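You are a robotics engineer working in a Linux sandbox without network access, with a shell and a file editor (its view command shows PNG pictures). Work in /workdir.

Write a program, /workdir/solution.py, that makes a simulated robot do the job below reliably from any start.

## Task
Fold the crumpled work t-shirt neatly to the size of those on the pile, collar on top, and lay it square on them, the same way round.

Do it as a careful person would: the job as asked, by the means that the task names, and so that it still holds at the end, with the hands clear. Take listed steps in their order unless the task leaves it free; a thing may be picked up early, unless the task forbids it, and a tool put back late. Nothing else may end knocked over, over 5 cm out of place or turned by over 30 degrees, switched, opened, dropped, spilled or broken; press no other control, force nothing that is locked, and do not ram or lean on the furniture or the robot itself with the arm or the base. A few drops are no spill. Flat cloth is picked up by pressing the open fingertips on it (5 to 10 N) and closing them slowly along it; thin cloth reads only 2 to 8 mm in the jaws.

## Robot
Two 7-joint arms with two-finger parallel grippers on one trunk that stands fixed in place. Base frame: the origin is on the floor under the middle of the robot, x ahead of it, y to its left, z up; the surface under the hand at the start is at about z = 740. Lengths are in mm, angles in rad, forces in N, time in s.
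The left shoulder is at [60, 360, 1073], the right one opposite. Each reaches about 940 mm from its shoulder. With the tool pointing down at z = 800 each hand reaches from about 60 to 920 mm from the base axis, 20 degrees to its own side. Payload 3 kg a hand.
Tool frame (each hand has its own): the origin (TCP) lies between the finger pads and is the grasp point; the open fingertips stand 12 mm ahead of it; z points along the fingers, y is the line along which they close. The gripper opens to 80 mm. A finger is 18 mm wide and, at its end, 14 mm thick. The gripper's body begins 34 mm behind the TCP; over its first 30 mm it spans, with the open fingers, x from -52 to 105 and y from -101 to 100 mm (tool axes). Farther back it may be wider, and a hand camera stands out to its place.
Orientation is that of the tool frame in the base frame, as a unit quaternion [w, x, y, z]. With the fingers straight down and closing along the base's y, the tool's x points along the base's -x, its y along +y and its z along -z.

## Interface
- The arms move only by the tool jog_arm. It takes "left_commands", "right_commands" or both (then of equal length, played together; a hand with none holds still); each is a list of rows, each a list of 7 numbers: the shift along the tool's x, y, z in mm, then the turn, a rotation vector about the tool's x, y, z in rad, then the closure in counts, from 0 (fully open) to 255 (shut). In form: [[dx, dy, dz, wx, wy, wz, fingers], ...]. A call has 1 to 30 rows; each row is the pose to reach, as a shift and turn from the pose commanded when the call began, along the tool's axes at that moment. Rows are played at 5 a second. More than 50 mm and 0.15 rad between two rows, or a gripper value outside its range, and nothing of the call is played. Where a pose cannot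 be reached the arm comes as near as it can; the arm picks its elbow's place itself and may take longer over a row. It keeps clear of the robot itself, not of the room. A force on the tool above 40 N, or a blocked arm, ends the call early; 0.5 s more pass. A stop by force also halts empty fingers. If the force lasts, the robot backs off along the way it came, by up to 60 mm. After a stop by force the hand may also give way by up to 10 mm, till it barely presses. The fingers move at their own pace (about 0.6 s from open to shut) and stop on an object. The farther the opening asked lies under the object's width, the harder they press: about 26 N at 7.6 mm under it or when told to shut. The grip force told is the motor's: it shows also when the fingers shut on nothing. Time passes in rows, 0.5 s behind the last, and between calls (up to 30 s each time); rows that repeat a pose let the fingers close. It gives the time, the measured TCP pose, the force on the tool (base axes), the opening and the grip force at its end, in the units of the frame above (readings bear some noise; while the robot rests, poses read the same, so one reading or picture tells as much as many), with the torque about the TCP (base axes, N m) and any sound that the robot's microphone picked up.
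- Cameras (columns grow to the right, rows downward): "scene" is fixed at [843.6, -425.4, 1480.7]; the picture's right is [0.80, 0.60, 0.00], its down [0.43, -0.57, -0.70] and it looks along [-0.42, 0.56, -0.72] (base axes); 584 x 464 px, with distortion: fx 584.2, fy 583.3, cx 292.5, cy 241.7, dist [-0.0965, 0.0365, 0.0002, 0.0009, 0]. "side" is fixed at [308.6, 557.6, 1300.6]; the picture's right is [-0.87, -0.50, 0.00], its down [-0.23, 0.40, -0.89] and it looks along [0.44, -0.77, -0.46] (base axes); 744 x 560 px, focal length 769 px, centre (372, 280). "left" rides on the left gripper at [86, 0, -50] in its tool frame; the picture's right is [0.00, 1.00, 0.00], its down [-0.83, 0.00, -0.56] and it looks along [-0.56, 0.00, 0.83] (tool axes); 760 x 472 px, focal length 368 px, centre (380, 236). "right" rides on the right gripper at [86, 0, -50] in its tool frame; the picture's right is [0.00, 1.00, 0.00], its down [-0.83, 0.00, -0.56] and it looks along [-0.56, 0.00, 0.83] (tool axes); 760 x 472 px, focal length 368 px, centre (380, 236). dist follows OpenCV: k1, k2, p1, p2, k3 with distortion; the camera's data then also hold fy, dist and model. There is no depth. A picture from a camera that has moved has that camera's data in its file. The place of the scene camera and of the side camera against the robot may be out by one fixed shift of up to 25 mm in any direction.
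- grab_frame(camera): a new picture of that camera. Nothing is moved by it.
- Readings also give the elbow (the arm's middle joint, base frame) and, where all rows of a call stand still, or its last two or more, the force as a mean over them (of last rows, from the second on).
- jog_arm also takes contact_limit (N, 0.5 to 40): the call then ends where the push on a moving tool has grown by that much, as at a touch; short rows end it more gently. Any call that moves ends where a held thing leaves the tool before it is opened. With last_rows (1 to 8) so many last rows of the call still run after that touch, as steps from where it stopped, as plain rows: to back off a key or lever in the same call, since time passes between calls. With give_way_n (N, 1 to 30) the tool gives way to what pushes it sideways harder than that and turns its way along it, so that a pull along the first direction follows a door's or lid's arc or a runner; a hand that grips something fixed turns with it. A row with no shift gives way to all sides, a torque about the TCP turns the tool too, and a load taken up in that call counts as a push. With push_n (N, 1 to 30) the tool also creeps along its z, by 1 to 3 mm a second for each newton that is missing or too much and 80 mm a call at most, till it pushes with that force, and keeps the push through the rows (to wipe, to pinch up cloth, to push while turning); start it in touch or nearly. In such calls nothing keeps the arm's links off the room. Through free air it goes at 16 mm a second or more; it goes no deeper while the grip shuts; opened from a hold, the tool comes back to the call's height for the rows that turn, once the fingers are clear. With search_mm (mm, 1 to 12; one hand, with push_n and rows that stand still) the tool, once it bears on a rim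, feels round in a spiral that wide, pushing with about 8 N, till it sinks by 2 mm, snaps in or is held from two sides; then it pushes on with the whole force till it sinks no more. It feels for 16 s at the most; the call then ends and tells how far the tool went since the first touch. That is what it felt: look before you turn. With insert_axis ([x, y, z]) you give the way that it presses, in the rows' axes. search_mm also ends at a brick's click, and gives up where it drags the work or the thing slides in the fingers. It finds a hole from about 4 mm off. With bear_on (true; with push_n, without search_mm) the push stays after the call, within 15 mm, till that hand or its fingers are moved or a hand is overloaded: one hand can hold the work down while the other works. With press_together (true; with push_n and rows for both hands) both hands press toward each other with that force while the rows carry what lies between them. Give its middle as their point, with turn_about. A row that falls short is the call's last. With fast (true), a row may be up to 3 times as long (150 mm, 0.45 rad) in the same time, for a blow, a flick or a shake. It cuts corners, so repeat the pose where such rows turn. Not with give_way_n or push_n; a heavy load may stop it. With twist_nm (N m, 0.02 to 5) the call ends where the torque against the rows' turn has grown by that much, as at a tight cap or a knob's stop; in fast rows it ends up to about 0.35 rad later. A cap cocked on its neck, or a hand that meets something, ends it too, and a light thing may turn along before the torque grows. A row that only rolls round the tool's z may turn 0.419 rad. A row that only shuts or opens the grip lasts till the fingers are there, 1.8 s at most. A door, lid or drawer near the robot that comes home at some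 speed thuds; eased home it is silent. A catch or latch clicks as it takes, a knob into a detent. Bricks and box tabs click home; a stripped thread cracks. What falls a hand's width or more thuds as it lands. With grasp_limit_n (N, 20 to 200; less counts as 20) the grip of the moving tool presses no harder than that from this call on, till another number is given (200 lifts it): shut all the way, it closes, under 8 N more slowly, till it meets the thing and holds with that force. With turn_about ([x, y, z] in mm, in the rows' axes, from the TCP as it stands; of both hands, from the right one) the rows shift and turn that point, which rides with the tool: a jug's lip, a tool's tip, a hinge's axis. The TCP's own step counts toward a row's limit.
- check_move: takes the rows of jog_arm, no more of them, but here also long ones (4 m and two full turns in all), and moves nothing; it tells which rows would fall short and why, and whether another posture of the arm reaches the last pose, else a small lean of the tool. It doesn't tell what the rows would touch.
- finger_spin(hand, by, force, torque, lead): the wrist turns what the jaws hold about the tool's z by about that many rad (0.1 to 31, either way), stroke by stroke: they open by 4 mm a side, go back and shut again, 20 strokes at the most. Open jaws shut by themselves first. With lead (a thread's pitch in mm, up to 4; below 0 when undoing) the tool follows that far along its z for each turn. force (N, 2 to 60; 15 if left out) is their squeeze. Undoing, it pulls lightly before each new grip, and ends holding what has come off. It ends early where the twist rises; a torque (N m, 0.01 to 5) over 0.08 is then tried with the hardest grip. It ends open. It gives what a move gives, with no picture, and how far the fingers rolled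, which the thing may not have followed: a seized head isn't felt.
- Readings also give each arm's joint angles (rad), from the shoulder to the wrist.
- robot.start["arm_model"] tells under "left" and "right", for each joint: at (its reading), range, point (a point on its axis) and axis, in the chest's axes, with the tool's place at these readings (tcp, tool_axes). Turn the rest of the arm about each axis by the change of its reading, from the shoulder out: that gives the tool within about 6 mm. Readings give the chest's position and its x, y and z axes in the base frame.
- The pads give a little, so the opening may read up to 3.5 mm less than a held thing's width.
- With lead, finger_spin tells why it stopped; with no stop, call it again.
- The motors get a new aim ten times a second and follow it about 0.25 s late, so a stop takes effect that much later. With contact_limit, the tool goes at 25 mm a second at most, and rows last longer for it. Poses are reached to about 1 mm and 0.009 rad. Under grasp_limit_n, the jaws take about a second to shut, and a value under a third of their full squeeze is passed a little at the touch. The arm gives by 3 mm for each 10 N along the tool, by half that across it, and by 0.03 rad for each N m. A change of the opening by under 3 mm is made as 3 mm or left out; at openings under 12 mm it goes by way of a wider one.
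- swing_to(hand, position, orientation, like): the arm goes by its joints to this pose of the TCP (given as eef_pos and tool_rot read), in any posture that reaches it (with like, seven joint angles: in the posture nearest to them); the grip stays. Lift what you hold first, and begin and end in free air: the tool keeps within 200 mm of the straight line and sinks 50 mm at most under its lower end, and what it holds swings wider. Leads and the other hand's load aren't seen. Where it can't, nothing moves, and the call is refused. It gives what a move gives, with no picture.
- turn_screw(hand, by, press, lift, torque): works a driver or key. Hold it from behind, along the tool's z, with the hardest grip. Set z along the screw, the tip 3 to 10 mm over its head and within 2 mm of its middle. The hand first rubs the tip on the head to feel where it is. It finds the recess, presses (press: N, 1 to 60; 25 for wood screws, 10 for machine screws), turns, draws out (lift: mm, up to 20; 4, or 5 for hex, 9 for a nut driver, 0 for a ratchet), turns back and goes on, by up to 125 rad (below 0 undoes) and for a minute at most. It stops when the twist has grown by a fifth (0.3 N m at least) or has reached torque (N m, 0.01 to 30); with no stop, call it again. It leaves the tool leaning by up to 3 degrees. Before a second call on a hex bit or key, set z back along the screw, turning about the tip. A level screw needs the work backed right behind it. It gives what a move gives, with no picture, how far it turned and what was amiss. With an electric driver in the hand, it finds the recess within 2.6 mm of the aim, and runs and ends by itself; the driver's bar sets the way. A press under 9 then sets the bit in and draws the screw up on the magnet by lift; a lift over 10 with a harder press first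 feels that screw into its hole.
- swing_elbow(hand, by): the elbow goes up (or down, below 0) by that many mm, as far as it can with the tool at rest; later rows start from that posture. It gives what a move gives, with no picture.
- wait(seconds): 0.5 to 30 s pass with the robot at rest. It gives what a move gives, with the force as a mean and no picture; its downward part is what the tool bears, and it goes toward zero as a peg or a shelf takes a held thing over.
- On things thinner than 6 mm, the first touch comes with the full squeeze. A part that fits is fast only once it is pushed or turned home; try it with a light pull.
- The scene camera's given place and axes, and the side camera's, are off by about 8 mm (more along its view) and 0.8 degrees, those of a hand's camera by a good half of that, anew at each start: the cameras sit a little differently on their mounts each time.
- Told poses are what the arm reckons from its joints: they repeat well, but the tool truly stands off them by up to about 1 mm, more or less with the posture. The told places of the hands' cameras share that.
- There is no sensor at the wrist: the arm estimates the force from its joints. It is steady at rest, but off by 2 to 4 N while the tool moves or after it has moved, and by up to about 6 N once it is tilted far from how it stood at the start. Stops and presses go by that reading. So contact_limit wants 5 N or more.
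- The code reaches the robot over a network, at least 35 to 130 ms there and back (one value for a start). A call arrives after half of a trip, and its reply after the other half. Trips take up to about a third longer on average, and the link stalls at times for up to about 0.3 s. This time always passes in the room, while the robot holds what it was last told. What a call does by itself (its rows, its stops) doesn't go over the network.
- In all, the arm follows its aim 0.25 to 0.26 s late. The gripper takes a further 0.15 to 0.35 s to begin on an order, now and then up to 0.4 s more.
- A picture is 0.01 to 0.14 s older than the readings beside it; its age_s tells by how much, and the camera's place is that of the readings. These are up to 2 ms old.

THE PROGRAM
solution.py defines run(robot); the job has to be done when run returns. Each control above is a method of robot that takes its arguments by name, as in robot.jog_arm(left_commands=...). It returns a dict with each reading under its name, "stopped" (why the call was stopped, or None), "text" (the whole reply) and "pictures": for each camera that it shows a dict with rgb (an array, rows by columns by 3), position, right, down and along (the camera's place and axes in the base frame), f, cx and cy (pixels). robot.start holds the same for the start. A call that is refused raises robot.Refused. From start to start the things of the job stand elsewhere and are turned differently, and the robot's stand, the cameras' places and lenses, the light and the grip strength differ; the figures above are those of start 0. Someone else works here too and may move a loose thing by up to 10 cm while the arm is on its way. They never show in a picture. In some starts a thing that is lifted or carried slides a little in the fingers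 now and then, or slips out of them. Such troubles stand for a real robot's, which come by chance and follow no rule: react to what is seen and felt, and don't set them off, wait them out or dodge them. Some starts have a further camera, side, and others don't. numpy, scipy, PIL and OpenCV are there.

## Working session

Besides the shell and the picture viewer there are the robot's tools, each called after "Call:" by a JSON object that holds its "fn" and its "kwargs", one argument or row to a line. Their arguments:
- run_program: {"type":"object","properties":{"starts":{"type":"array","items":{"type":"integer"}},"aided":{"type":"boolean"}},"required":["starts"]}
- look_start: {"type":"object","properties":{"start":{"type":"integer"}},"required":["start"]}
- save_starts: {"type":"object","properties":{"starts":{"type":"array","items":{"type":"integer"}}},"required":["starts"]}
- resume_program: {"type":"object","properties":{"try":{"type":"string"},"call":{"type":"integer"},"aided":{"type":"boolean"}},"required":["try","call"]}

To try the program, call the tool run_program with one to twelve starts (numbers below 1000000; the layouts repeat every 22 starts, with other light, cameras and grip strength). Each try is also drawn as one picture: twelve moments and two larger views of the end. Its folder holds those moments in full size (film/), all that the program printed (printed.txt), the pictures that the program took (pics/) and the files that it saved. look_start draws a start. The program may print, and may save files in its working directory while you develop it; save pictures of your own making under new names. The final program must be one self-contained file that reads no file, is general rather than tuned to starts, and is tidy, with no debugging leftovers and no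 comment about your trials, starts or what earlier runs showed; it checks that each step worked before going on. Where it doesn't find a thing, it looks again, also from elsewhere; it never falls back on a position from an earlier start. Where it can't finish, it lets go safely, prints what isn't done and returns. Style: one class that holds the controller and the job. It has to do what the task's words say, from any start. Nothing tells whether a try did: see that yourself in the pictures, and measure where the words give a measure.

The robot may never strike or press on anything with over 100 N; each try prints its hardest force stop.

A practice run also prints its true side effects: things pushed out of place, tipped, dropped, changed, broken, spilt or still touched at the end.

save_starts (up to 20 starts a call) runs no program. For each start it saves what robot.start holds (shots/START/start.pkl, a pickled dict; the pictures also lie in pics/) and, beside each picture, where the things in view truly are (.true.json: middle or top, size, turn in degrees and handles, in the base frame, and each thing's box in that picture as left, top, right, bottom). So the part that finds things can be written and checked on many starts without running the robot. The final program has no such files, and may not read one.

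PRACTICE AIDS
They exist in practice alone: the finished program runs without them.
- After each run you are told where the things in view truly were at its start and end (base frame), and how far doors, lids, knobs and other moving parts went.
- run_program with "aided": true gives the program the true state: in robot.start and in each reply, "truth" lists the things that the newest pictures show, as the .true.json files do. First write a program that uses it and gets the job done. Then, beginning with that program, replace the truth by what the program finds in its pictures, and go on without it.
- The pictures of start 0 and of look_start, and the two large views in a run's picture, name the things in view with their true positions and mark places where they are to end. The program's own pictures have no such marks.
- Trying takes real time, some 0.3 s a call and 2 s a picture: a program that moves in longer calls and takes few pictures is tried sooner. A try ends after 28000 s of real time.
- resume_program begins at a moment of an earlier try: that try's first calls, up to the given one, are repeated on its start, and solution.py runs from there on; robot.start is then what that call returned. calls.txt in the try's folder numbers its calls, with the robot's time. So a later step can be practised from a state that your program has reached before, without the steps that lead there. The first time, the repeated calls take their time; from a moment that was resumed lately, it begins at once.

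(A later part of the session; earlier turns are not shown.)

Call:
{"fn": "run_program", "kwargs": {
  "starts": [0,2,4,6,7,10,12,14,15,16,19,21],
  "aided": true
}}

```text
start 0: the program crashed; ended at 17 s after 11 calls; force stops 0; side effects: none; picture: runs/043_start0/film.png
truly, at the start (base frame, mm): blue work t-shirt middle [704.0, 23.0, 752.0], its own corners (two of the hem, then the upper outer ends) [[614.0, -223.0, 741.0], [780.0, -123.0, 742.0], [794.0, 165.0, 744.0], [648.0, -180.0, 741.0]], the middle of its top edge [828.0, 139.0, 742.0], 33% lying open; folded work t-shirt middle [790.0, -491.0, 769.0], turned -93.0 degrees
truly, at the end (base frame, mm): blue work t-shirt middle [704.0, 23.0, 752.0], its own corners (two of the hem, then the upper outer ends) [[614.0, -223.0, 741.0], [780.0, -123.0, 742.0], [794.0, 165.0, 744.0], [648.0, -180.0, 741.0]], the middle of its top edge [828.0, 139.0, 742.0], 33% lying open
turn about the tool's z of: [1.396, -4.538]"]
{'stopped': None, 'text': 'right hand would fall short: row 2 (row 2: the arm is stretched; short by 594.0 mm and 0.0 rad; no clear posture reaches the last pose from here)', 'right hand would fall short': 'row 2 (row 2: the arm is stretched; short by 594.0 mm and 0.0 rad; no clear posture reaches the last pose from here)', 'truth': [{'name': 'blue work t-shirt', 'centre': [704.0, 23.0, 752.0], 'corners': [[854.0, 215.0, 742.0], [707.0, 310.0, 758.0], [548.0, -189.0, 750.0], [758.0, -225.0, 753.0]], 'top_z': 792.0, 'own_corners': [[614.0, -223.0, 741.0], [780.0, -123.0, 742.0], [794.0, 165.0, 744.0], [648.0, -180.0, 741.0]], 'lies_open': 0.33, 'neck': [828.0, 139.0, 742.0]}], 'pictures': {}}
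{'stopped': None, 'text': 'every row is in reach', 'every row is in reach': '', 'truth': [{'name': 'blue work t-shirt', 'centre': [704.0, 23.0, 752.0], 'corners': [[854.0, 215.0, 742.0], [707.0, 310.0, 758.0], [548.0, -189.0, 750.0], [758.0, -225.0, 753.0]], 'top_z': 792.0, 'own_corners': [[614.0, -223.0, 741.0], [780.0, -123.0, 742.0], [794.0, 165.0, 744.0], [648.0, -180.0, 741.0]], 'lies_open': 0.33, 'neck': [828.0, 139.0, 742.0]}], 'pictures': {}}
[13.9 real 8] swing stop=None l:[429.7, 479.7, 1150.1] F[-0.6, 1.3, 0.2] w80.0 r:[500.2, -2.0, 1332.5] F[0.8, 0.4, 0.2] w80.0
     [-0.293, -0.539, -0.019, 2.396, -0.005, 1.281, -1.091]
[16.7 real 10] swing stop=None l:[430.0, 480.0, 1150.0] F[-0.9, -1.2, 0.1] w80.0 r:[540.4, -449.1, 1330.2] F[0.6, 0.0, -0.1] w80.0
     [-0.127, -0.042, -0.044, 1.419, -0.024, 1.902, -0.18]
Traceback (most recent call last):
  File "solution.py", line 115, in run
    b.swing('right',[540,y,1330],tool(0,-8)); b.pic('right')
    ~~~~~~~^^^^^^^^^^^^^^^^^^^^^^^^^^^^^^^^^
  File "solution.py", line 97, in swing
    s.r=s.robot.swing_to(hand=h,position=[float(v) for v in p],orientation=[w,x,y,z],like=[sg*az,.5,0,2,0,.9,sg*(az-yaw)])
        ~~~~~~~~~~~~~~~~^^^^^^^^^^^^^^^^^^^^^^^^^^^^^^^^^^^^^^^^^^^^^^^^^^^^^^^^^^^^^^^^^^^^^^^^^^^^^^^^^^^^^^^^^^^^^^^^^^
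Refused: it found no way there; nothing moved

start 2: the program crashed; ended at 15 s after 11 calls; force stops 0; side effects: none; picture: runs/043_start2/film.png
truly, at the start (base frame, mm): blue work t-shirt middle [705.0, 102.0, 752.0], its own corners (two of the hem, then the upper outer ends) [[606.0, -140.0, 741.0], [776.0, -46.0, 742.0], [801.0, 241.0, 744.0], [642.0, -99.0, 741.0]], the middle of its top edge [834.0, 214.0, 742.0], 33% lying open; folded work t-shirt middle [728.0, -442.0, 769.0], turned -90.0 degrees; folded work t-shirt middle [734.0, -450.0, 749.0], turned -92.0 degrees
truly, at the end (base frame, mm): blue work t-shirt middle [705.0, 102.0, 752.0], its own corners (two of the hem, then the upper outer ends) [[606.0, -140.0, 741.0], [776.0, -46.0, 742.0], [801.0, 241.0, 744.0], [642.0, -99.0, 741.0]], the middle of its top edge [834.0, 214.0, 742.0], 33% lying open
a turn about the tool's z of: [1.396, -4.538]"]
{'stopped': None, 'text': 'right hand would fall short: row 2 (row 2: the arm is stretched; short by 596.0 mm and 0.0 rad; no clear posture reaches the last pose from here)', 'right hand would fall short': 'row 2 (row 2: the arm is stretched; short by 596.0 mm and 0.0 rad; no clear posture reaches the last pose from here)', 'truth': [{'name': 'blue work t-shirt', 'centre': [705.0, 102.0, 752.0], 'corners': [[862.0, 289.0, 742.0], [719.0, 390.0, 758.0], [542.0, -104.0, 750.0], [750.0, -147.0, 753.0]], 'top_z': 792.0, 'own_corners': [[606.0, -140.0, 741.0], [776.0, -46.0, 742.0], [801.0, 241.0, 744.0], [642.0, -99.0, 741.0]], 'lies_open': 0.33, 'neck': [834.0, 214.0, 742.0]}], 'pictures': {}}
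{'stopped': None, 'text': 'every row is in reach', 'every row is in reach': '', 'truth': [{'name': 'blue work t-shirt', 'centre': [705.0, 102.0, 752.0], 'corners': [[862.0, 289.0, 742.0], [719.0, 390.0, 758.0], [542.0, -104.0, 750.0], [750.0, -147.0, 753.0]], 'top_z': 792.0, 'own_corners': [[606.0, -140.0, 741.0], [776.0, -46.0, 742.0], [801.0, 241.0, 744.0], [642.0, -99.0, 741.0]], 'lies_open': 0.33, 'neck': [834.0, 214.0, 742.0]}], 'pictures': {}}
[12.6 real 7] swing stop=None l:[430.0, 480.1, 1149.8] F[-0.1, 0.2, 1.1] w80.1 r:[501.5, 0.7, 1330.8] F[0.2, -3.0, -1.0] w80.1
     [-0.29, -0.534, -0.021, 2.393, -0.007, 1.286, -1.094]
[14.9 real 8] swing stop=None l:[430.4, 479.6, 1149.7] F[-1.0, -0.1, 0.8] w80.1 r:[539.5, -450.3, 1330.4] F[-1.2, -0.5, -2.3] w80.1
     [-0.12, -0.044, -0.051, 1.419, -0.03, 1.906, -0.182]
Traceback (most recent call last):
  File "solution.py", line 115, in run
    b.swing('right',[540,y,1330],tool(0,-8)); b.pic('right')
    ~~~~~~~^^^^^^^^^^^^^^^^^^^^^^^^^^^^^^^^^
  File "solution.py", line 97, in swing
    s.r=s.robot.swing_to(hand=h,position=[float(v) for v in p],orientation=[w,x,y,z],like=[sg*az,.5,0,2,0,.9,sg*(az-yaw)])
        ~~~~~~~~~~~~~~~~^^^^^^^^^^^^^^^^^^^^^^^^^^^^^^^^^^^^^^^^^^^^^^^^^^^^^^^^^^^^^^^^^^^^^^^^^^^^^^^^^^^^^^^^^^^^^^^^^^
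Refused: it found no way there; nothing moved

start 4: the program crashed; ended at 16 s after 11 calls; force stops 0; side effects: none; picture: runs/043_start4/film.png
truly, at the start (base frame, mm): blue work t-shirt middle [663.0, 115.0, 752.0], its own corners (two of the hem, then the upper outer ends) [[605.0, -141.0, 741.0], [758.0, -20.0, 742.0], [735.0, 267.0, 744.0], [634.0, -94.0, 741.0]], the middle of its top edge [771.0, 246.0, 742.0], 33% lying open; folded work t-shirt middle [713.0, -377.0, 769.0], turned -91.0 degrees; folded work t-shirt middle [719.0, -386.0, 749.0], turned -93.0 degrees
truly, at the end (base frame, mm): blue work t-shirt middle [663.0, 115.0, 752.0], its own corners (two of the hem, then the upper outer ends) [[605.0, -141.0, 741.0], [758.0, -20.0, 742.0], [735.0, 267.0, 744.0], [634.0, -94.0, 741.0]], the middle of its top edge [771.0, 246.0, 742.0], 33% lying open
ow a turn about the tool's z of: [1.396, -4.538]"]
{'stopped': None, 'text': 'right hand would fall short: row 2 (row 2: the arm is stretched; short by 593.0 mm and 0.0 rad; no clear posture reaches the last pose from here)', 'right hand would fall short': 'row 2 (row 2: the arm is stretched; short by 593.0 mm and 0.0 rad; no clear posture reaches the last pose from here)', 'truth': [{'name': 'blue work t-shirt', 'centre': [663.0, 115.0, 752.0], 'corners': [[787.0, 325.0, 742.0], [630.0, 401.0, 758.0], [536.0, -115.0, 750.0], [748.0, -123.0, 753.0]], 'top_z': 792.0, 'own_corners': [[605.0, -141.0, 741.0], [758.0, -20.0, 742.0], [735.0, 267.0, 744.0], [634.0, -94.0, 741.0]], 'lies_open': 0.33, 'neck': [771.0, 246.0, 742.0]}], 'pictures': {}}
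{'stopped': None, 'text': 'every row is in reach', 'every row is in reach': '', 'truth': [{'name': 'blue work t-shirt', 'centre': [663.0, 115.0, 752.0], 'corners': [[787.0, 325.0, 742.0], [630.0, 401.0, 758.0], [536.0, -115.0, 750.0], [748.0, -123.0, 753.0]], 'top_z': 792.0, 'own_corners': [[605.0, -141.0, 741.0], [758.0, -20.0, 742.0], [735.0, 267.0, 744.0], [634.0, -94.0, 741.0]], 'lies_open': 0.33, 'neck': [771.0, 246.0, 742.0]}], 'pictures': {}}
[13.3 real 7] swing stop=None l:[430.3, 480.0, 1150.1] F[0.9, 0.2, 1.4] w79.9 r:[498.4, -1.5, 1331.1] F[0.6, 0.8, 1.4] w79.9
     [-0.297, -0.532, -0.014, 2.391, -0.009, 1.288, -1.091]
[16.1 real 9] swing stop=None l:[430.2, 480.2, 1150.1] F[0.1, 0.6, 0.9] w79.9 r:[540.1, -449.1, 1329.8] F[0.6, -0.6, 0.5] w79.9
     [-0.126, -0.044, -0.045, 1.422, -0.024, 1.901, -0.178]
Traceback (most recent call last):
  File "solution.py", line 115, in run
    b.swing('right',[540,y,1330],tool(0,-8)); b.pic('right')
    ~~~~~~~^^^^^^^^^^^^^^^^^^^^^^^^^^^^^^^^^
  File "solution.py", line 97, in swing
    s.r=s.robot.swing_to(hand=h,position=[float(v) for v in p],orientation=[w,x,y,z],like=[sg*az,.5,0,2,0,.9,sg*(az-yaw)])
        ~~~~~~~~~~~~~~~~^^^^^^^^^^^^^^^^^^^^^^^^^^^^^^^^^^^^^^^^^^^^^^^^^^^^^^^^^^^^^^^^^^^^^^^^^^^^^^^^^^^^^^^^^^^^^^^^^^
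Refused: it found no way there; nothing moved

start 6: the program crashed; ended at 16 s after 11 calls; force stops 0; side effects: none; picture: runs/043_start6/film.png
truly, at the start (base frame, mm): blue work t-shirt middle [764.0, 100.0, 752.0], its own corners (two of the hem, then the upper outer ends) [[731.0, -160.0, 741.0], [871.0, -25.0, 742.0], [820.0, 258.0, 744.0], [756.0, -111.0, 741.0]], the middle of its top edge [858.0, 241.0, 742.0], 33% lying open; folded work t-shirt middle [816.0, -445.0, 769.0], turned -89.0 degrees; folded work t-shirt middle [822.0, -453.0, 749.0], turned -91.0 degrees
truly, at the end (base frame, mm): blue work t-shirt middle [764.0, 100.0, 752.0], its own corners (two of the hem, then the upper outer ends) [[731.0, -160.0, 741.0], [871.0, -25.0, 742.0], [820.0, 258.0, 744.0], [756.0, -111.0, 741.0]], the middle of its top edge [858.0, 241.0, 742.0], 33% lying open
urn about the tool's z of: [1.396, -4.538]"]
{'stopped': None, 'text': 'right hand would fall short: row 2 (row 2: the arm is stretched; short by 594.0 mm and 0.0 rad; no clear posture reaches the last pose from here)', 'right hand would fall short': 'row 2 (row 2: the arm is stretched; short by 594.0 mm and 0.0 rad; no clear posture reaches the last pose from here)', 'truth': [{'name': 'blue work t-shirt', 'centre': [764.0, 100.0, 752.0], 'corners': [[866.0, 321.0, 742.0], [702.0, 381.0, 758.0], [660.0, -142.0, 750.0], [872.0, -129.0, 753.0]], 'top_z': 792.0, 'own_corners': [[731.0, -160.0, 741.0], [871.0, -25.0, 742.0], [820.0, 258.0, 744.0], [756.0, -111.0, 741.0]], 'lies_open': 0.33, 'neck': [858.0, 241.0, 742.0]}], 'pictures': {}}
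{'stopped': None, 'text': 'every row is in reach', 'every row is in reach': '', 'truth': [{'name': 'blue work t-shirt', 'centre': [764.0, 100.0, 752.0], 'corners': [[866.0, 321.0, 742.0], [702.0, 381.0, 758.0], [660.0, -142.0, 750.0], [872.0, -129.0, 753.0]], 'top_z': 792.0, 'own_corners': [[731.0, -160.0, 741.0], [871.0, -25.0, 742.0], [820.0, 258.0, 744.0], [756.0, -111.0, 741.0]], 'lies_open': 0.33, 'neck': [858.0, 241.0, 742.0]}], 'pictures': {}}
[14.0 real 9] swing stop=None l:[430.2, 480.1, 1149.8] F[2.9, -1.1, -1.7] w80.0 r:[499.4, -0.4, 1330.4] F[0.5, -0.5, 0.9] w80.0
     [-0.291, -0.538, -0.017, 2.396, -0.009, 1.279, -1.094]
[16.1 real 10] swing stop=None l:[430.3, 479.9, 1149.8] F[1.9, -1.6, -1.0] w80.0 r:[540.5, -450.8, 1329.6] F[1.1, 0.9, -0.7] w80.0
     [-0.12, -0.04, -0.054, 1.417, -0.026, 1.906, -0.182]
Traceback (most recent call last):
  File "solution.py", line 115, in run
    b.swing('right',[540,y,1330],tool(0,-8)); b.pic('right')
    ~~~~~~~^^^^^^^^^^^^^^^^^^^^^^^^^^^^^^^^^
  File "solution.py", line 97, in swing
    s.r=s.robot.swing_to(hand=h,position=[float(v) for v in p],orientation=[w,x,y,z],like=[sg*az,.5,0,2,0,.9,sg*(az-yaw)])
        ~~~~~~~~~~~~~~~~^^^^^^^^^^^^^^^^^^^^^^^^^^^^^^^^^^^^^^^^^^^^^^^^^^^^^^^^^^^^^^^^^^^^^^^^^^^^^^^^^^^^^^^^^^^^^^^^^^
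Refused: it found no way there; nothing moved

start 7: the program crashed; ended at 18 s after 11 calls; force stops 0; side effects: none; picture: runs/043_start7/film.png
truly, at the start (base frame, mm): blue work t-shirt middle [627.0, 26.0, 752.0], its own corners (two of the hem, then the upper outer ends) [[494.0, -199.0, 741.0], [676.0, -131.0, 742.0], [742.0, 149.0, 744.0], [536.0, -163.0, 741.0]], the middle of its top edge [771.0, 118.0, 742.0], 33% lying open; folded work t-shirt middle [610.0, -510.0, 769.0], turned -95.0 degrees; folded work t-shirt middle [615.0, -525.0, 749.0], turned -97.0 degrees
truly, at the end (base frame, mm): blue work t-shirt middle [627.0, 26.0, 752.0], its own corners (two of the hem, then the upper outer ends) [[494.0, -199.0, 741.0], [676.0, -131.0, 742.0], [742.0, 149.0, 744.0], [536.0, -163.0, 741.0]], the middle of its top edge [771.0, 118.0, 742.0], 33% lying open
.396, -4.538]"]
{'stopped': None, 'text': 'right hand would fall short: row 1, 2 (row 1: the arm would meet the other arm; short by 177.0 mm and 0.0 rad; no clear posture reaches the last pose from here)', 'right hand would fall short': 'row 1, 2 (row 1: the arm would meet the other arm; short by 177.0 mm and 0.0 rad; no clear posture reaches the last pose from here)', 'truth': [{'name': 'blue work t-shirt', 'centre': [627.0, 26.0, 752.0], 'corners': [[810.0, 188.0, 742.0], [683.0, 308.0, 758.0], [435.0, -154.0, 750.0], [635.0, -227.0, 753.0]], 'top_z': 792.0, 'own_corners': [[494.0, -199.0, 741.0], [676.0, -131.0, 742.0], [742.0, 149.0, 744.0], [536.0, -163.0, 741.0]], 'lies_open': 0.33, 'neck': [771.0, 118.0, 742.0]}], 'pictures': {}}
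{'stopped': None, 'text': 'every row is in reach', 'every row is in reach': '', 'truth': [{'name': 'blue work t-shirt', 'centre': [627.0, 26.0, 752.0], 'corners': [[810.0, 188.0, 742.0], [683.0, 308.0, 758.0], [435.0, -154.0, 750.0], [635.0, -227.0, 753.0]], 'top_z': 792.0, 'own_corners': [[494.0, -199.0, 741.0], [676.0, -131.0, 742.0], [742.0, 149.0, 744.0], [536.0, -163.0, 741.0]], 'lies_open': 0.33, 'neck': [771.0, 118.0, 742.0]}], 'pictures': {}}
[14.8 real 8] swing stop=None l:[429.7, 480.2, 1150.5] F[1.6, 0.4, 0.3] w79.9 r:[499.5, 0.2, 1330.2] F[-1.3, 0.4, -0.5] w79.9
     [-0.298, -0.538, -0.014, 2.395, -0.003, 1.283, -1.094]
[17.6 real 9] swing stop=None l:[429.9, 480.2, 1150.5] F[1.2, 1.0, 0.1] w79.9 r:[540.5, -449.3, 1329.8] F[-1.3, -0.1, -0.7] w79.9
     [-0.115, -0.042, -0.054, 1.419, -0.028, 1.904, -0.173]
Traceback (most recent call last):
  File "solution.py", line 115, in run
    b.swing('right',[540,y,1330],tool(0,-8)); b.pic('right')
    ~~~~~~~^^^^^^^^^^^^^^^^^^^^^^^^^^^^^^^^^
  File "solution.py", line 97, in swing
    s.r=s.robot.swing_to(hand=h,position=[float(v) for v in p],orientation=[w,x,y,z],like=[sg*az,.5,0,2,0,.9,sg*(az-yaw)])
        ~~~~~~~~~~~~~~~~^^^^^^^^^^^^^^^^^^^^^^^^^^^^^^^^^^^^^^^^^^^^^^^^^^^^^^^^^^^^^^^^^^^^^^^^^^^^^^^^^^^^^^^^^^^^^^^^^^
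Refused: it found no way there; nothing moved

start 10: the program crashed; ended at 15 s after 11 calls; force stops 0; side effects: none; picture: runs/043_start10/film.png
truly, at the start (base frame, mm): blue work t-shirt middle [702.0, -96.0, 752.0], its own corners (two of the hem, then the upper outer ends) [[687.0, -358.0, 741.0], [818.0, -214.0, 742.0], [748.0, 66.0, 744.0], [708.0, -307.0, 741.0]], the middle of its top edge [788.0, 51.0, 742.0], 33% lying open
truly, at the end (base frame, mm): blue work t-shirt middle [702.0, -96.0, 752.0], its own corners (two of the hem, then the upper outer ends) [[687.0, -358.0, 741.0], [818.0, -214.0, 742.0], [748.0, 66.0, 744.0], [708.0, -307.0, 741.0]], the middle of its top edge [788.0, 51.0, 742.0], 33% lying open
 meet the other arm; short by 297.0 mm and 0.0 rad; no clear posture reaches the last pose from here)', 'truth': [{'name': 'blue work t-shirt', 'centre': [702.0, -96.0, 752.0], 'corners': [[825.0, -318.0, 753.0], [791.0, 131.0, 742.0], [623.0, 180.0, 758.0], [615.0, -344.0, 750.0]], 'top_z': 792.0, 'own_corners': [[687.0, -358.0, 741.0], [818.0, -214.0, 742.0], [748.0, 66.0, 744.0], [708.0, -307.0, 741.0]], 'lies_open': 0.33, 'neck': [788.0, 51.0, 742.0]}], 'pictures': {}}
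{'stopped': None, 'text': 'right hand would fall short: row 1 (row 1: the arm would meet the other arm; short by 97.0 mm and 0.0 rad; no clear posture reaches the last pose from here)', 'right hand would fall short': 'row 1 (row 1: the arm would meet the other arm; short by 97.0 mm and 0.0 rad; no clear posture reaches the last pose from here)', 'truth': [{'name': 'blue work t-shirt', 'centre': [702.0, -96.0, 752.0], 'corners': [[825.0, -318.0, 753.0], [791.0, 131.0, 742.0], [623.0, 180.0, 758.0], [615.0, -344.0, 750.0]], 'top_z': 792.0, 'own_corners': [[687.0, -358.0, 741.0], [818.0, -214.0, 742.0], [748.0, 66.0, 744.0], [708.0, -307.0, 741.0]], 'lies_open': 0.33, 'neck': [788.0, 51.0, 742.0]}], 'pictures': {}}
[12.5 real 6] swing stop=None l:[430.2, 480.1, 1150.2] F[1.9, -1.1, -1.2] w80.1 r:[513.1, -20.8, 1313.5] F[0.2, 0.9, 1.3] w80.1
     [-0.291, -0.539, -0.021, 2.396, -0.005, 1.279, -1.091]
[14.6 real 7] swing stop=None l:[430.3, 479.9, 1150.2] F[0.0, -1.8, -0.6] w80.1 r:[540.0, -450.7, 1329.9] F[0.5, -0.5, 0.5] w80.1
     [-0.126, -0.042, -0.049, 1.419, -0.026, 1.904, -0.182]
Traceback (most recent call last):
  File "solution.py", line 115, in run
    b.swing('right',[540,y,1330],tool(0,-8)); b.pic('right')
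    ~~~~~~~^^^^^^^^^^^^^^^^^^^^^^^^^^^^^^^^^
  File "solution.py", line 97, in swing
    s.r=s.robot.swing_to(hand=h,position=[float(v) for v in p],orientation=[w,x,y,z],like=[sg*az,.5,0,2,0,.9,sg*(az-yaw)])
        ~~~~~~~~~~~~~~~~^^^^^^^^^^^^^^^^^^^^^^^^^^^^^^^^^^^^^^^^^^^^^^^^^^^^^^^^^^^^^^^^^^^^^^^^^^^^^^^^^^^^^^^^^^^^^^^^^^
Refused: it found no way there; nothing moved

start 12: the program crashed; ended at 17 s after 11 calls; force stops 0; side effects: none; picture: runs/043_start12/film.png
truly, at the start (base frame, mm): blue work t-shirt middle [678.0, -36.0, 752.0], its own corners (two of the hem, then the upper outer ends) [[670.0, -298.0, 741.0], [797.0, -150.0, 742.0], [720.0, 127.0, 744.0], [690.0, -246.0, 741.0]], the middle of its top edge [760.0, 114.0, 742.0], 33% lying open; spacer sleeve middle [711.0, 634.0, 765.0], turned -90.0 degrees
truly, at the end (base frame, mm): blue work t-shirt middle [678.0, -36.0, 752.0], its own corners (two of the hem, then the upper outer ends) [[670.0, -298.0, 741.0], [797.0, -150.0, 742.0], [720.0, 127.0, 744.0], [690.0, -246.0, 741.0]], the middle of its top edge [760.0, 114.0, 742.0], 33% lying open
 short by 592.0 mm and 0.0 rad; no clear posture reaches the last pose from here)', 'truth': [{'name': 'blue work t-shirt', 'centre': [678.0, -36.0, 752.0], 'corners': [[807.0, -254.0, 753.0], [761.0, 193.0, 742.0], [591.0, 238.0, 758.0], [597.0, -286.0, 750.0]], 'top_z': 792.0, 'own_corners': [[670.0, -298.0, 741.0], [797.0, -150.0, 742.0], [720.0, 127.0, 744.0], [690.0, -246.0, 741.0]], 'lies_open': 0.33, 'neck': [760.0, 114.0, 742.0]}, {'name': 'spacer sleeve', 'centre': [711.0, 634.0, 765.0], 'size': [14.0, 14.0, 43.0], 'yaw': -90.0, 'tilt': 0, 'foot_top_z': [744.0, 787.0]}], 'pictures': {}}
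{'stopped': None, 'text': 'every row is in reach', 'every row is in reach': '', 'truth': [{'name': 'blue work t-shirt', 'centre': [678.0, -36.0, 752.0], 'corners': [[807.0, -254.0, 753.0], [761.0, 193.0, 742.0], [591.0, 238.0, 758.0], [597.0, -286.0, 750.0]], 'top_z': 792.0, 'own_corners': [[670.0, -298.0, 741.0], [797.0, -150.0, 742.0], [720.0, 127.0, 744.0], [690.0, -246.0, 741.0]], 'lies_open': 0.33, 'neck': [760.0, 114.0, 742.0]}, {'name': 'spacer sleeve', 'centre': [711.0, 634.0, 765.0], 'size': [14.0, 14.0, 43.0], 'yaw': -90.0, 'tilt': 0, 'foot_top_z': [744.0, 787.0]}], 'pictures': {}}
[14.3 real 8] swing stop=None l:[429.4, 480.3, 1150.2] F[0.1, 1.6, 0.1] w80.0 r:[498.9, -1.4, 1330.3] F[-1.4, -0.3, -1.8] w80.0
     [-0.291, -0.541, -0.019, 2.4, -0.009, 1.278, -1.094]
[16.5 real 9] swing stop=None l:[429.8, 479.8, 1150.0] F[0.3, 1.3, -0.2] w80.0 r:[539.8, -450.9, 1330.6] F[-0.7, -1.3, -0.5] w80.0
     [-0.12, -0.042, -0.052, 1.415, -0.028, 1.906, -0.183]
Traceback (most recent call last):
  File "solution.py", line 115, in run
    b.swing('right',[540,y,1330],tool(0,-8)); b.pic('right')
    ~~~~~~~^^^^^^^^^^^^^^^^^^^^^^^^^^^^^^^^^
  File "solution.py", line 97, in swing
    s.r=s.robot.swing_to(hand=h,position=[float(v) for v in p],orientation=[w,x,y,z],like=[sg*az,.5,0,2,0,.9,sg*(az-yaw)])
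        ~~~~~~~~~~~~~~~~^^^^^^^^^^^^^^^^^^^^^^^^^^^^^^^^^^^^^^^^^^^^^^^^^^^^^^^^^^^^^^^^^^^^^^^^^^^^^^^^^^^^^^^^^^^^^^^^^^
Refused: it found no way there; nothing moved

start 14: the program crashed; ended at 15 s after 11 calls; force stops 0; side effects: none; picture: runs/043_start14/film.png
truly, at the start (base frame, mm): blue work t-shirt middle [688.0, -14.0, 752.0], its own corners (two of the hem, then the upper outer ends) [[669.0, -276.0, 741.0], [802.0, -133.0, 742.0], [735.0, 147.0, 744.0], [691.0, -225.0, 741.0]], the middle of its top edge [775.0, 132.0, 742.0], 33% lying open; folded work t-shirt middle [821.0, -526.0, 769.0], turned -92.0 degrees
truly, at the end (base frame, mm): blue work t-shirt middle [688.0, -14.0, 752.0], its own corners (two of the hem, then the upper outer ends) [[669.0, -276.0, 741.0], [802.0, -133.0, 742.0], [735.0, 147.0, 744.0], [691.0, -225.0, 741.0]], the middle of its top edge [775.0, 132.0, 742.0], 33% lying open
6, -4.538]"]
{'stopped': None, 'text': 'right hand would fall short: row 1, 2 (row 1: the arm would meet the other arm; short by 192.0 mm and 0.0 rad; no clear posture reaches the last pose from here)', 'right hand would fall short': 'row 1, 2 (row 1: the arm would meet the other arm; short by 192.0 mm and 0.0 rad; no clear posture reaches the last pose from here)', 'truth': [{'name': 'blue work t-shirt', 'centre': [688.0, -14.0, 752.0], 'corners': [[808.0, -237.0, 753.0], [778.0, 212.0, 742.0], [611.0, 263.0, 758.0], [597.0, -261.0, 750.0]], 'top_z': 792.0, 'own_corners': [[669.0, -276.0, 741.0], [802.0, -133.0, 742.0], [735.0, 147.0, 744.0], [691.0, -225.0, 741.0]], 'lies_open': 0.33, 'neck': [775.0, 132.0, 742.0]}], 'pictures': {}}
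{'stopped': None, 'text': 'every row is in reach', 'every row is in reach': '', 'truth': [{'name': 'blue work t-shirt', 'centre': [688.0, -14.0, 752.0], 'corners': [[808.0, -237.0, 753.0], [778.0, 212.0, 742.0], [611.0, 263.0, 758.0], [597.0, -261.0, 750.0]], 'top_z': 792.0, 'own_corners': [[669.0, -276.0, 741.0], [802.0, -133.0, 742.0], [735.0, 147.0, 744.0], [691.0, -225.0, 741.0]], 'lies_open': 0.33, 'neck': [775.0, 132.0, 742.0]}], 'pictures': {}}
[12.4 real 6] swing stop=None l:[430.2, 479.7, 1150.1] F[0.2, -0.1, -2.0] w80.0 r:[502.5, -0.0, 1331.7] F[0.1, 1.5, -0.4] w80.0
     [-0.293, -0.536, -0.016, 2.395, -0.01, 1.285, -1.093]
[14.4 real 7] swing stop=None l:[430.4, 479.6, 1150.1] F[1.0, -0.4, -1.9] w80.0 r:[539.6, -451.2, 1329.5] F[-0.3, 0.5, -0.1] w80.0
     [-0.117, -0.044, -0.056, 1.422, -0.03, 1.901, -0.178]
Traceback (most recent call last):
  File "solution.py", line 115, in run
    b.swing('right',[540,y,1330],tool(0,-8)); b.pic('right')
    ~~~~~~~^^^^^^^^^^^^^^^^^^^^^^^^^^^^^^^^^
  File "solution.py", line 97, in swing
    s.r=s.robot.swing_to(hand=h,position=[float(v) for v in p],orientation=[w,x,y,z],like=[sg*az,.5,0,2,0,.9,sg*(az-yaw)])
        ~~~~~~~~~~~~~~~~^^^^^^^^^^^^^^^^^^^^^^^^^^^^^^^^^^^^^^^^^^^^^^^^^^^^^^^^^^^^^^^^^^^^^^^^^^^^^^^^^^^^^^^^^^^^^^^^^^
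Refused: it found no way there; nothing moved

start 15: the program crashed; ended at 16 s after 11 calls; force stops 0; side effects: none; picture: runs/043_start15/film.png
truly, at the start (base frame, mm): blue work t-shirt middle [655.0, 116.0, 752.0], its own corners (two of the hem, then the upper outer ends) [[566.0, -131.0, 741.0], [732.0, -29.0, 742.0], [744.0, 258.0, 744.0], [601.0, -88.0, 741.0]], the middle of its top edge [778.0, 233.0, 742.0], 33% lying open; folded work t-shirt middle [800.0, -410.0, 769.0], turned -82.0 degrees; folded work t-shirt middle [805.0, -410.0, 749.0], turned -85.0 degrees
truly, at the end (base frame, mm): blue work t-shirt middle [655.0, 116.0, 752.0], its own corners (two of the hem, then the upper outer ends) [[566.0, -131.0, 741.0], [732.0, -29.0, 742.0], [744.0, 258.0, 744.0], [601.0, -88.0, 741.0]], the middle of its top edge [778.0, 233.0, 742.0], 33% lying open
a turn about the tool's z of: [1.396, -4.538]"]
{'stopped': None, 'text': 'right hand would fall short: row 2 (row 2: the arm is stretched; short by 597.0 mm and 0.0 rad; no clear posture reaches the last pose from here)', 'right hand would fall short': 'row 2 (row 2: the arm is stretched; short by 597.0 mm and 0.0 rad; no clear posture reaches the last pose from here)', 'truth': [{'name': 'blue work t-shirt', 'centre': [655.0, 116.0, 752.0], 'corners': [[804.0, 309.0, 742.0], [656.0, 403.0, 758.0], [500.0, -97.0, 750.0], [710.0, -131.0, 753.0]], 'top_z': 792.0, 'own_corners': [[566.0, -131.0, 741.0], [732.0, -29.0, 742.0], [744.0, 258.0, 744.0], [601.0, -88.0, 741.0]], 'lies_open': 0.33, 'neck': [778.0, 233.0, 742.0]}], 'pictures': {}}
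{'stopped': None, 'text': 'every row is in reach', 'every row is in reach': '', 'truth': [{'name': 'blue work t-shirt', 'centre': [655.0, 116.0, 752.0], 'corners': [[804.0, 309.0, 742.0], [656.0, 403.0, 758.0], [500.0, -97.0, 750.0], [710.0, -131.0, 753.0]], 'top_z': 792.0, 'own_corners': [[566.0, -131.0, 741.0], [732.0, -29.0, 742.0], [744.0, 258.0, 744.0], [601.0, -88.0, 741.0]], 'lies_open': 0.33, 'neck': [778.0, 233.0, 742.0]}], 'pictures': {}}
[12.8 real 6] swing stop=None l:[430.5, 479.9, 1150.2] F[1.1, -0.6, -1.3] w80.0 r:[502.6, 1.0, 1331.1] F[-1.4, 0.1, 0.5] w80.0
     [-0.293, -0.534, -0.017, 2.393, -0.007, 1.285, -1.091]
[15.6 real 8] swing stop=None l:[430.1, 480.2, 1150.0] F[1.7, -1.5, -0.5] w80.0 r:[540.3, -449.6, 1330.0] F[0.2, -0.4, -0.2] w80.0
     [-0.093, -0.042, -0.079, 1.419, -0.028, 1.904, -0.182]
Traceback (most recent call last):
  File "solution.py", line 115, in run
    b.swing('right',[540,y,1330],tool(0,-8)); b.pic('right')
    ~~~~~~~^^^^^^^^^^^^^^^^^^^^^^^^^^^^^^^^^
  File "solution.py", line 97, in swing
    s.r=s.robot.swing_to(hand=h,position=[float(v) for v in p],orientation=[w,x,y,z],like=[sg*az,.5,0,2,0,.9,sg*(az-yaw)])
        ~~~~~~~~~~~~~~~~^^^^^^^^^^^^^^^^^^^^^^^^^^^^^^^^^^^^^^^^^^^^^^^^^^^^^^^^^^^^^^^^^^^^^^^^^^^^^^^^^^^^^^^^^^^^^^^^^^
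Refused: it found no way there; nothing moved

start 16: the program crashed; ended at 16 s after 11 calls; force stops 0; side effects: none; picture: runs/043_start16/film.png
truly, at the start (base frame, mm): blue work t-shirt middle [643.0, 59.0, 752.0], its own corners (two of the hem, then the upper outer ends) [[653.0, -203.0, 741.0], [769.0, -47.0, 742.0], [673.0, 225.0, 744.0], [669.0, -150.0, 741.0]], the middle of its top edge [714.0, 214.0, 742.0], 33% lying open; folded work t-shirt middle [724.0, -458.0, 769.0], turned -94.0 degrees; folded work t-shirt middle [729.0, -472.0, 749.0], turned -97.0 degrees
truly, at the end (base frame, mm): blue work t-shirt middle [643.0, 59.0, 752.0], its own corners (two of the hem, then the upper outer ends) [[653.0, -203.0, 741.0], [769.0, -47.0, 742.0], [673.0, 225.0, 744.0], [669.0, -150.0, 741.0]], the middle of its top edge [714.0, 214.0, 742.0], 33% lying open
 a turn about the tool's z of: [1.396, -4.538]"]
{'stopped': None, 'text': 'right hand would fall short: row 2 (row 2: the arm is stretched; short by 596.0 mm and 0.0 rad; no clear posture reaches the last pose from here)', 'right hand would fall short': 'row 2 (row 2: the arm is stretched; short by 596.0 mm and 0.0 rad; no clear posture reaches the last pose from here)', 'truth': [{'name': 'blue work t-shirt', 'centre': [643.0, 59.0, 752.0], 'corners': [[787.0, -149.0, 753.0], [709.0, 294.0, 742.0], [537.0, 326.0, 758.0], [580.0, -196.0, 750.0]], 'top_z': 792.0, 'own_corners': [[653.0, -203.0, 741.0], [769.0, -47.0, 742.0], [673.0, 225.0, 744.0], [669.0, -150.0, 741.0]], 'lies_open': 0.33, 'neck': [714.0, 214.0, 742.0]}], 'pictures': {}}
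{'stopped': None, 'text': 'every row is in reach', 'every row is in reach': '', 'truth': [{'name': 'blue work t-shirt', 'centre': [643.0, 59.0, 752.0], 'corners': [[787.0, -149.0, 753.0], [709.0, 294.0, 742.0], [537.0, 326.0, 758.0], [580.0, -196.0, 750.0]], 'top_z': 792.0, 'own_corners': [[653.0, -203.0, 741.0], [769.0, -47.0, 742.0], [673.0, 225.0, 744.0], [669.0, -150.0, 741.0]], 'lies_open': 0.33, 'neck': [714.0, 214.0, 742.0]}], 'pictures': {}}
[12.6 real 7] swing stop=None l:[430.0, 480.3, 1149.5] F[0.6, 0.4, 0.1] w80.0 r:[502.8, -0.1, 1332.1] F[0.4, 0.4, 0.9] w80.0
     [-0.293, -0.538, -0.017, 2.396, -0.01, 1.281, -1.089]
[15.4 real 9] swing stop=None l:[430.1, 479.9, 1149.8] F[-0.8, 1.4, -0.3] w80.0 r:[540.4, -449.2, 1329.3] F[-0.7, -0.6, 0.2] w80.0
     [-0.133, -0.045, -0.037, 1.426, -0.028, 1.897, -0.182]
Traceback (most recent call last):
  File "solution.py", line 115, in run
    b.swing('right',[540,y,1330],tool(0,-8)); b.pic('right')
    ~~~~~~~^^^^^^^^^^^^^^^^^^^^^^^^^^^^^^^^^
  File "solution.py", line 97, in swing
    s.r=s.robot.swing_to(hand=h,position=[float(v) for v in p],orientation=[w,x,y,z],like=[sg*az,.5,0,2,0,.9,sg*(az-yaw)])
        ~~~~~~~~~~~~~~~~^^^^^^^^^^^^^^^^^^^^^^^^^^^^^^^^^^^^^^^^^^^^^^^^^^^^^^^^^^^^^^^^^^^^^^^^^^^^^^^^^^^^^^^^^^^^^^^^^^
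Refused: it found no way there; nothing moved

start 19: the program crashed; ended at 16 s after 11 calls; force stops 0; side effects: none; picture: runs/043_start19/film.png
truly, at the start (base frame, mm): blue work t-shirt middle [644.0, 86.0, 752.0], its own corners (two of the hem, then the upper outer ends) [[632.0, -175.0, 741.0], [761.0, -30.0, 742.0], [688.0, 249.0, 744.0], [652.0, -124.0, 741.0]], the middle of its top edge [728.0, 234.0, 742.0], 33% lying open; folded work t-shirt middle [715.0, -432.0, 769.0], turned -81.0 degrees; folded work t-shirt middle [720.0, -430.0, 749.0], turned -83.0 degrees
truly, at the end (base frame, mm): blue work t-shirt middle [644.0, 86.0, 752.0], its own corners (two of the hem, then the upper outer ends) [[632.0, -175.0, 741.0], [761.0, -30.0, 742.0], [688.0, 249.0, 744.0], [652.0, -124.0, 741.0]], the middle of its top edge [728.0, 234.0, 742.0], 33% lying open
turn about the tool's z of: [1.396, -4.538]"]
{'stopped': None, 'text': 'right hand would fall short: row 2 (row 2: the arm is stretched; short by 595.0 mm and 0.0 rad; no clear posture reaches the last pose from here)', 'right hand would fall short': 'row 2 (row 2: the arm is stretched; short by 595.0 mm and 0.0 rad; no clear posture reaches the last pose from here)', 'truth': [{'name': 'blue work t-shirt', 'centre': [644.0, 86.0, 752.0], 'corners': [[770.0, -134.0, 753.0], [730.0, 314.0, 742.0], [562.0, 362.0, 758.0], [559.0, -163.0, 750.0]], 'top_z': 792.0, 'own_corners': [[632.0, -175.0, 741.0], [761.0, -30.0, 742.0], [688.0, 249.0, 744.0], [652.0, -124.0, 741.0]], 'lies_open': 0.33, 'neck': [728.0, 234.0, 742.0]}], 'pictures': {}}
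{'stopped': None, 'text': 'every row is in reach', 'every row is in reach': '', 'truth': [{'name': 'blue work t-shirt', 'centre': [644.0, 86.0, 752.0], 'corners': [[770.0, -134.0, 753.0], [730.0, 314.0, 742.0], [562.0, 362.0, 758.0], [559.0, -163.0, 750.0]], 'top_z': 792.0, 'own_corners': [[632.0, -175.0, 741.0], [761.0, -30.0, 742.0], [688.0, 249.0, 744.0], [652.0, -124.0, 741.0]], 'lies_open': 0.33, 'neck': [728.0, 234.0, 742.0]}], 'pictures': {}}
[13.1 real 7] swing stop=None l:[429.6, 480.8, 1150.0] F[1.9, 0.2, -0.3] w80.0 r:[501.2, 0.6, 1330.5] F[-0.1, -0.2, -0.7] w80.0
     [-0.295, -0.538, -0.017, 2.395, -0.009, 1.283, -1.089]
[15.9 real 9] swing stop=None l:[430.1, 480.3, 1150.1] F[1.4, 2.2, -0.1] w80.0 r:[541.0, -449.0, 1329.9] F[-0.3, -0.1, -1.4] w80.0
     [-0.105, -0.038, -0.063, 1.415, -0.03, 1.906, -0.176]
Traceback (most recent call last):
  File "solution.py", line 115, in run
    b.swing('right',[540,y,1330],tool(0,-8)); b.pic('right')
    ~~~~~~~^^^^^^^^^^^^^^^^^^^^^^^^^^^^^^^^^
  File "solution.py", line 97, in swing
    s.r=s.robot.swing_to(hand=h,position=[float(v) for v in p],orientation=[w,x,y,z],like=[sg*az,.5,0,2,0,.9,sg*(az-yaw)])
        ~~~~~~~~~~~~~~~~^^^^^^^^^^^^^^^^^^^^^^^^^^^^^^^^^^^^^^^^^^^^^^^^^^^^^^^^^^^^^^^^^^^^^^^^^^^^^^^^^^^^^^^^^^^^^^^^^^
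Refused: it found no way there; nothing moved

start 21: the program crashed; ended at 16 s after 11 calls; force stops 0; side effects: none; picture: runs/043_start21/film.png
truly, at the start (base frame, mm): blue work t-shirt middle [669.0, 83.0, 752.0], its own corners (two of the hem, then the upper outer ends) [[588.0, -166.0, 741.0], [751.0, -59.0, 742.0], [754.0, 229.0, 744.0], [621.0, -122.0, 741.0]], the middle of its top edge [788.0, 204.0, 742.0], 33% lying open; folded work t-shirt middle [785.0, -447.0, 769.0], turned -91.0 degrees; folded work t-shirt middle [790.0, -457.0, 749.0], turned -94.0 degrees
truly, at the end (base frame, mm): blue work t-shirt middle [669.0, 83.0, 752.0], its own corners (two of the hem, then the upper outer ends) [[588.0, -166.0, 741.0], [751.0, -59.0, 742.0], [754.0, 229.0, 744.0], [621.0, -122.0, 741.0]], the middle of its top edge [788.0, 204.0, 742.0], 33% lying open
a turn about the tool's z of: [1.396, -4.538]"]
{'stopped': None, 'text': 'right hand would fall short: row 2 (row 2: the arm is stretched; short by 596.0 mm and 0.0 rad; no clear posture reaches the last pose from here)', 'right hand would fall short': 'row 2 (row 2: the arm is stretched; short by 596.0 mm and 0.0 rad; no clear posture reaches the last pose from here)', 'truth': [{'name': 'blue work t-shirt', 'centre': [669.0, 83.0, 752.0], 'corners': [[811.0, 281.0, 742.0], [661.0, 371.0, 758.0], [521.0, -135.0, 750.0], [732.0, -162.0, 753.0]], 'top_z': 792.0, 'own_corners': [[588.0, -166.0, 741.0], [751.0, -59.0, 742.0], [754.0, 229.0, 744.0], [621.0, -122.0, 741.0]], 'lies_open': 0.33, 'neck': [788.0, 204.0, 742.0]}], 'pictures': {}}
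{'stopped': None, 'text': 'every row is in reach', 'every row is in reach': '', 'truth': [{'name': 'blue work t-shirt', 'centre': [669.0, 83.0, 752.0], 'corners': [[811.0, 281.0, 742.0], [661.0, 371.0, 758.0], [521.0, -135.0, 750.0], [732.0, -162.0, 753.0]], 'top_z': 792.0, 'own_corners': [[588.0, -166.0, 741.0], [751.0, -59.0, 742.0], [754.0, 229.0, 744.0], [621.0, -122.0, 741.0]], 'lies_open': 0.33, 'neck': [788.0, 204.0, 742.0]}], 'pictures': {}}
[13.2 real 6] swing stop=None l:[429.5, 479.8, 1150.4] F[0.4, 0.6, 0.2] w80.0 r:[501.4, 0.5, 1330.2] F[0.5, 0.3, -1.5] w80.0
     [-0.291, -0.539, -0.019, 2.396, -0.005, 1.283, -1.091]
[15.2 real 8] swing stop=None l:[429.9, 479.6, 1150.0] F[-0.5, 0.1, -0.6] w80.0 r:[539.0, -451.4, 1330.6] F[-0.8, 0.5, -2.5] w80.0
     [-0.119, -0.044, -0.056, 1.419, -0.024, 1.904, -0.178]
Traceback (most recent call last):
  File "solution.py", line 115, in run
    b.swing('right',[540,y,1330],tool(0,-8)); b.pic('right')
    ~~~~~~~^^^^^^^^^^^^^^^^^^^^^^^^^^^^^^^^^
  File "solution.py", line 97, in swing
    s.r=s.robot.swing_to(hand=h,position=[float(v) for v in p],orientation=[w,x,y,z],like=[sg*az,.5,0,2,0,.9,sg*(az-yaw)])
        ~~~~~~~~~~~~~~~~^^^^^^^^^^^^^^^^^^^^^^^^^^^^^^^^^^^^^^^^^^^^^^^^^^^^^^^^^^^^^^^^^^^^^^^^^^^^^^^^^^^^^^^^^^^^^^^^^^
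Refused: it found no way there; nothing moved
```

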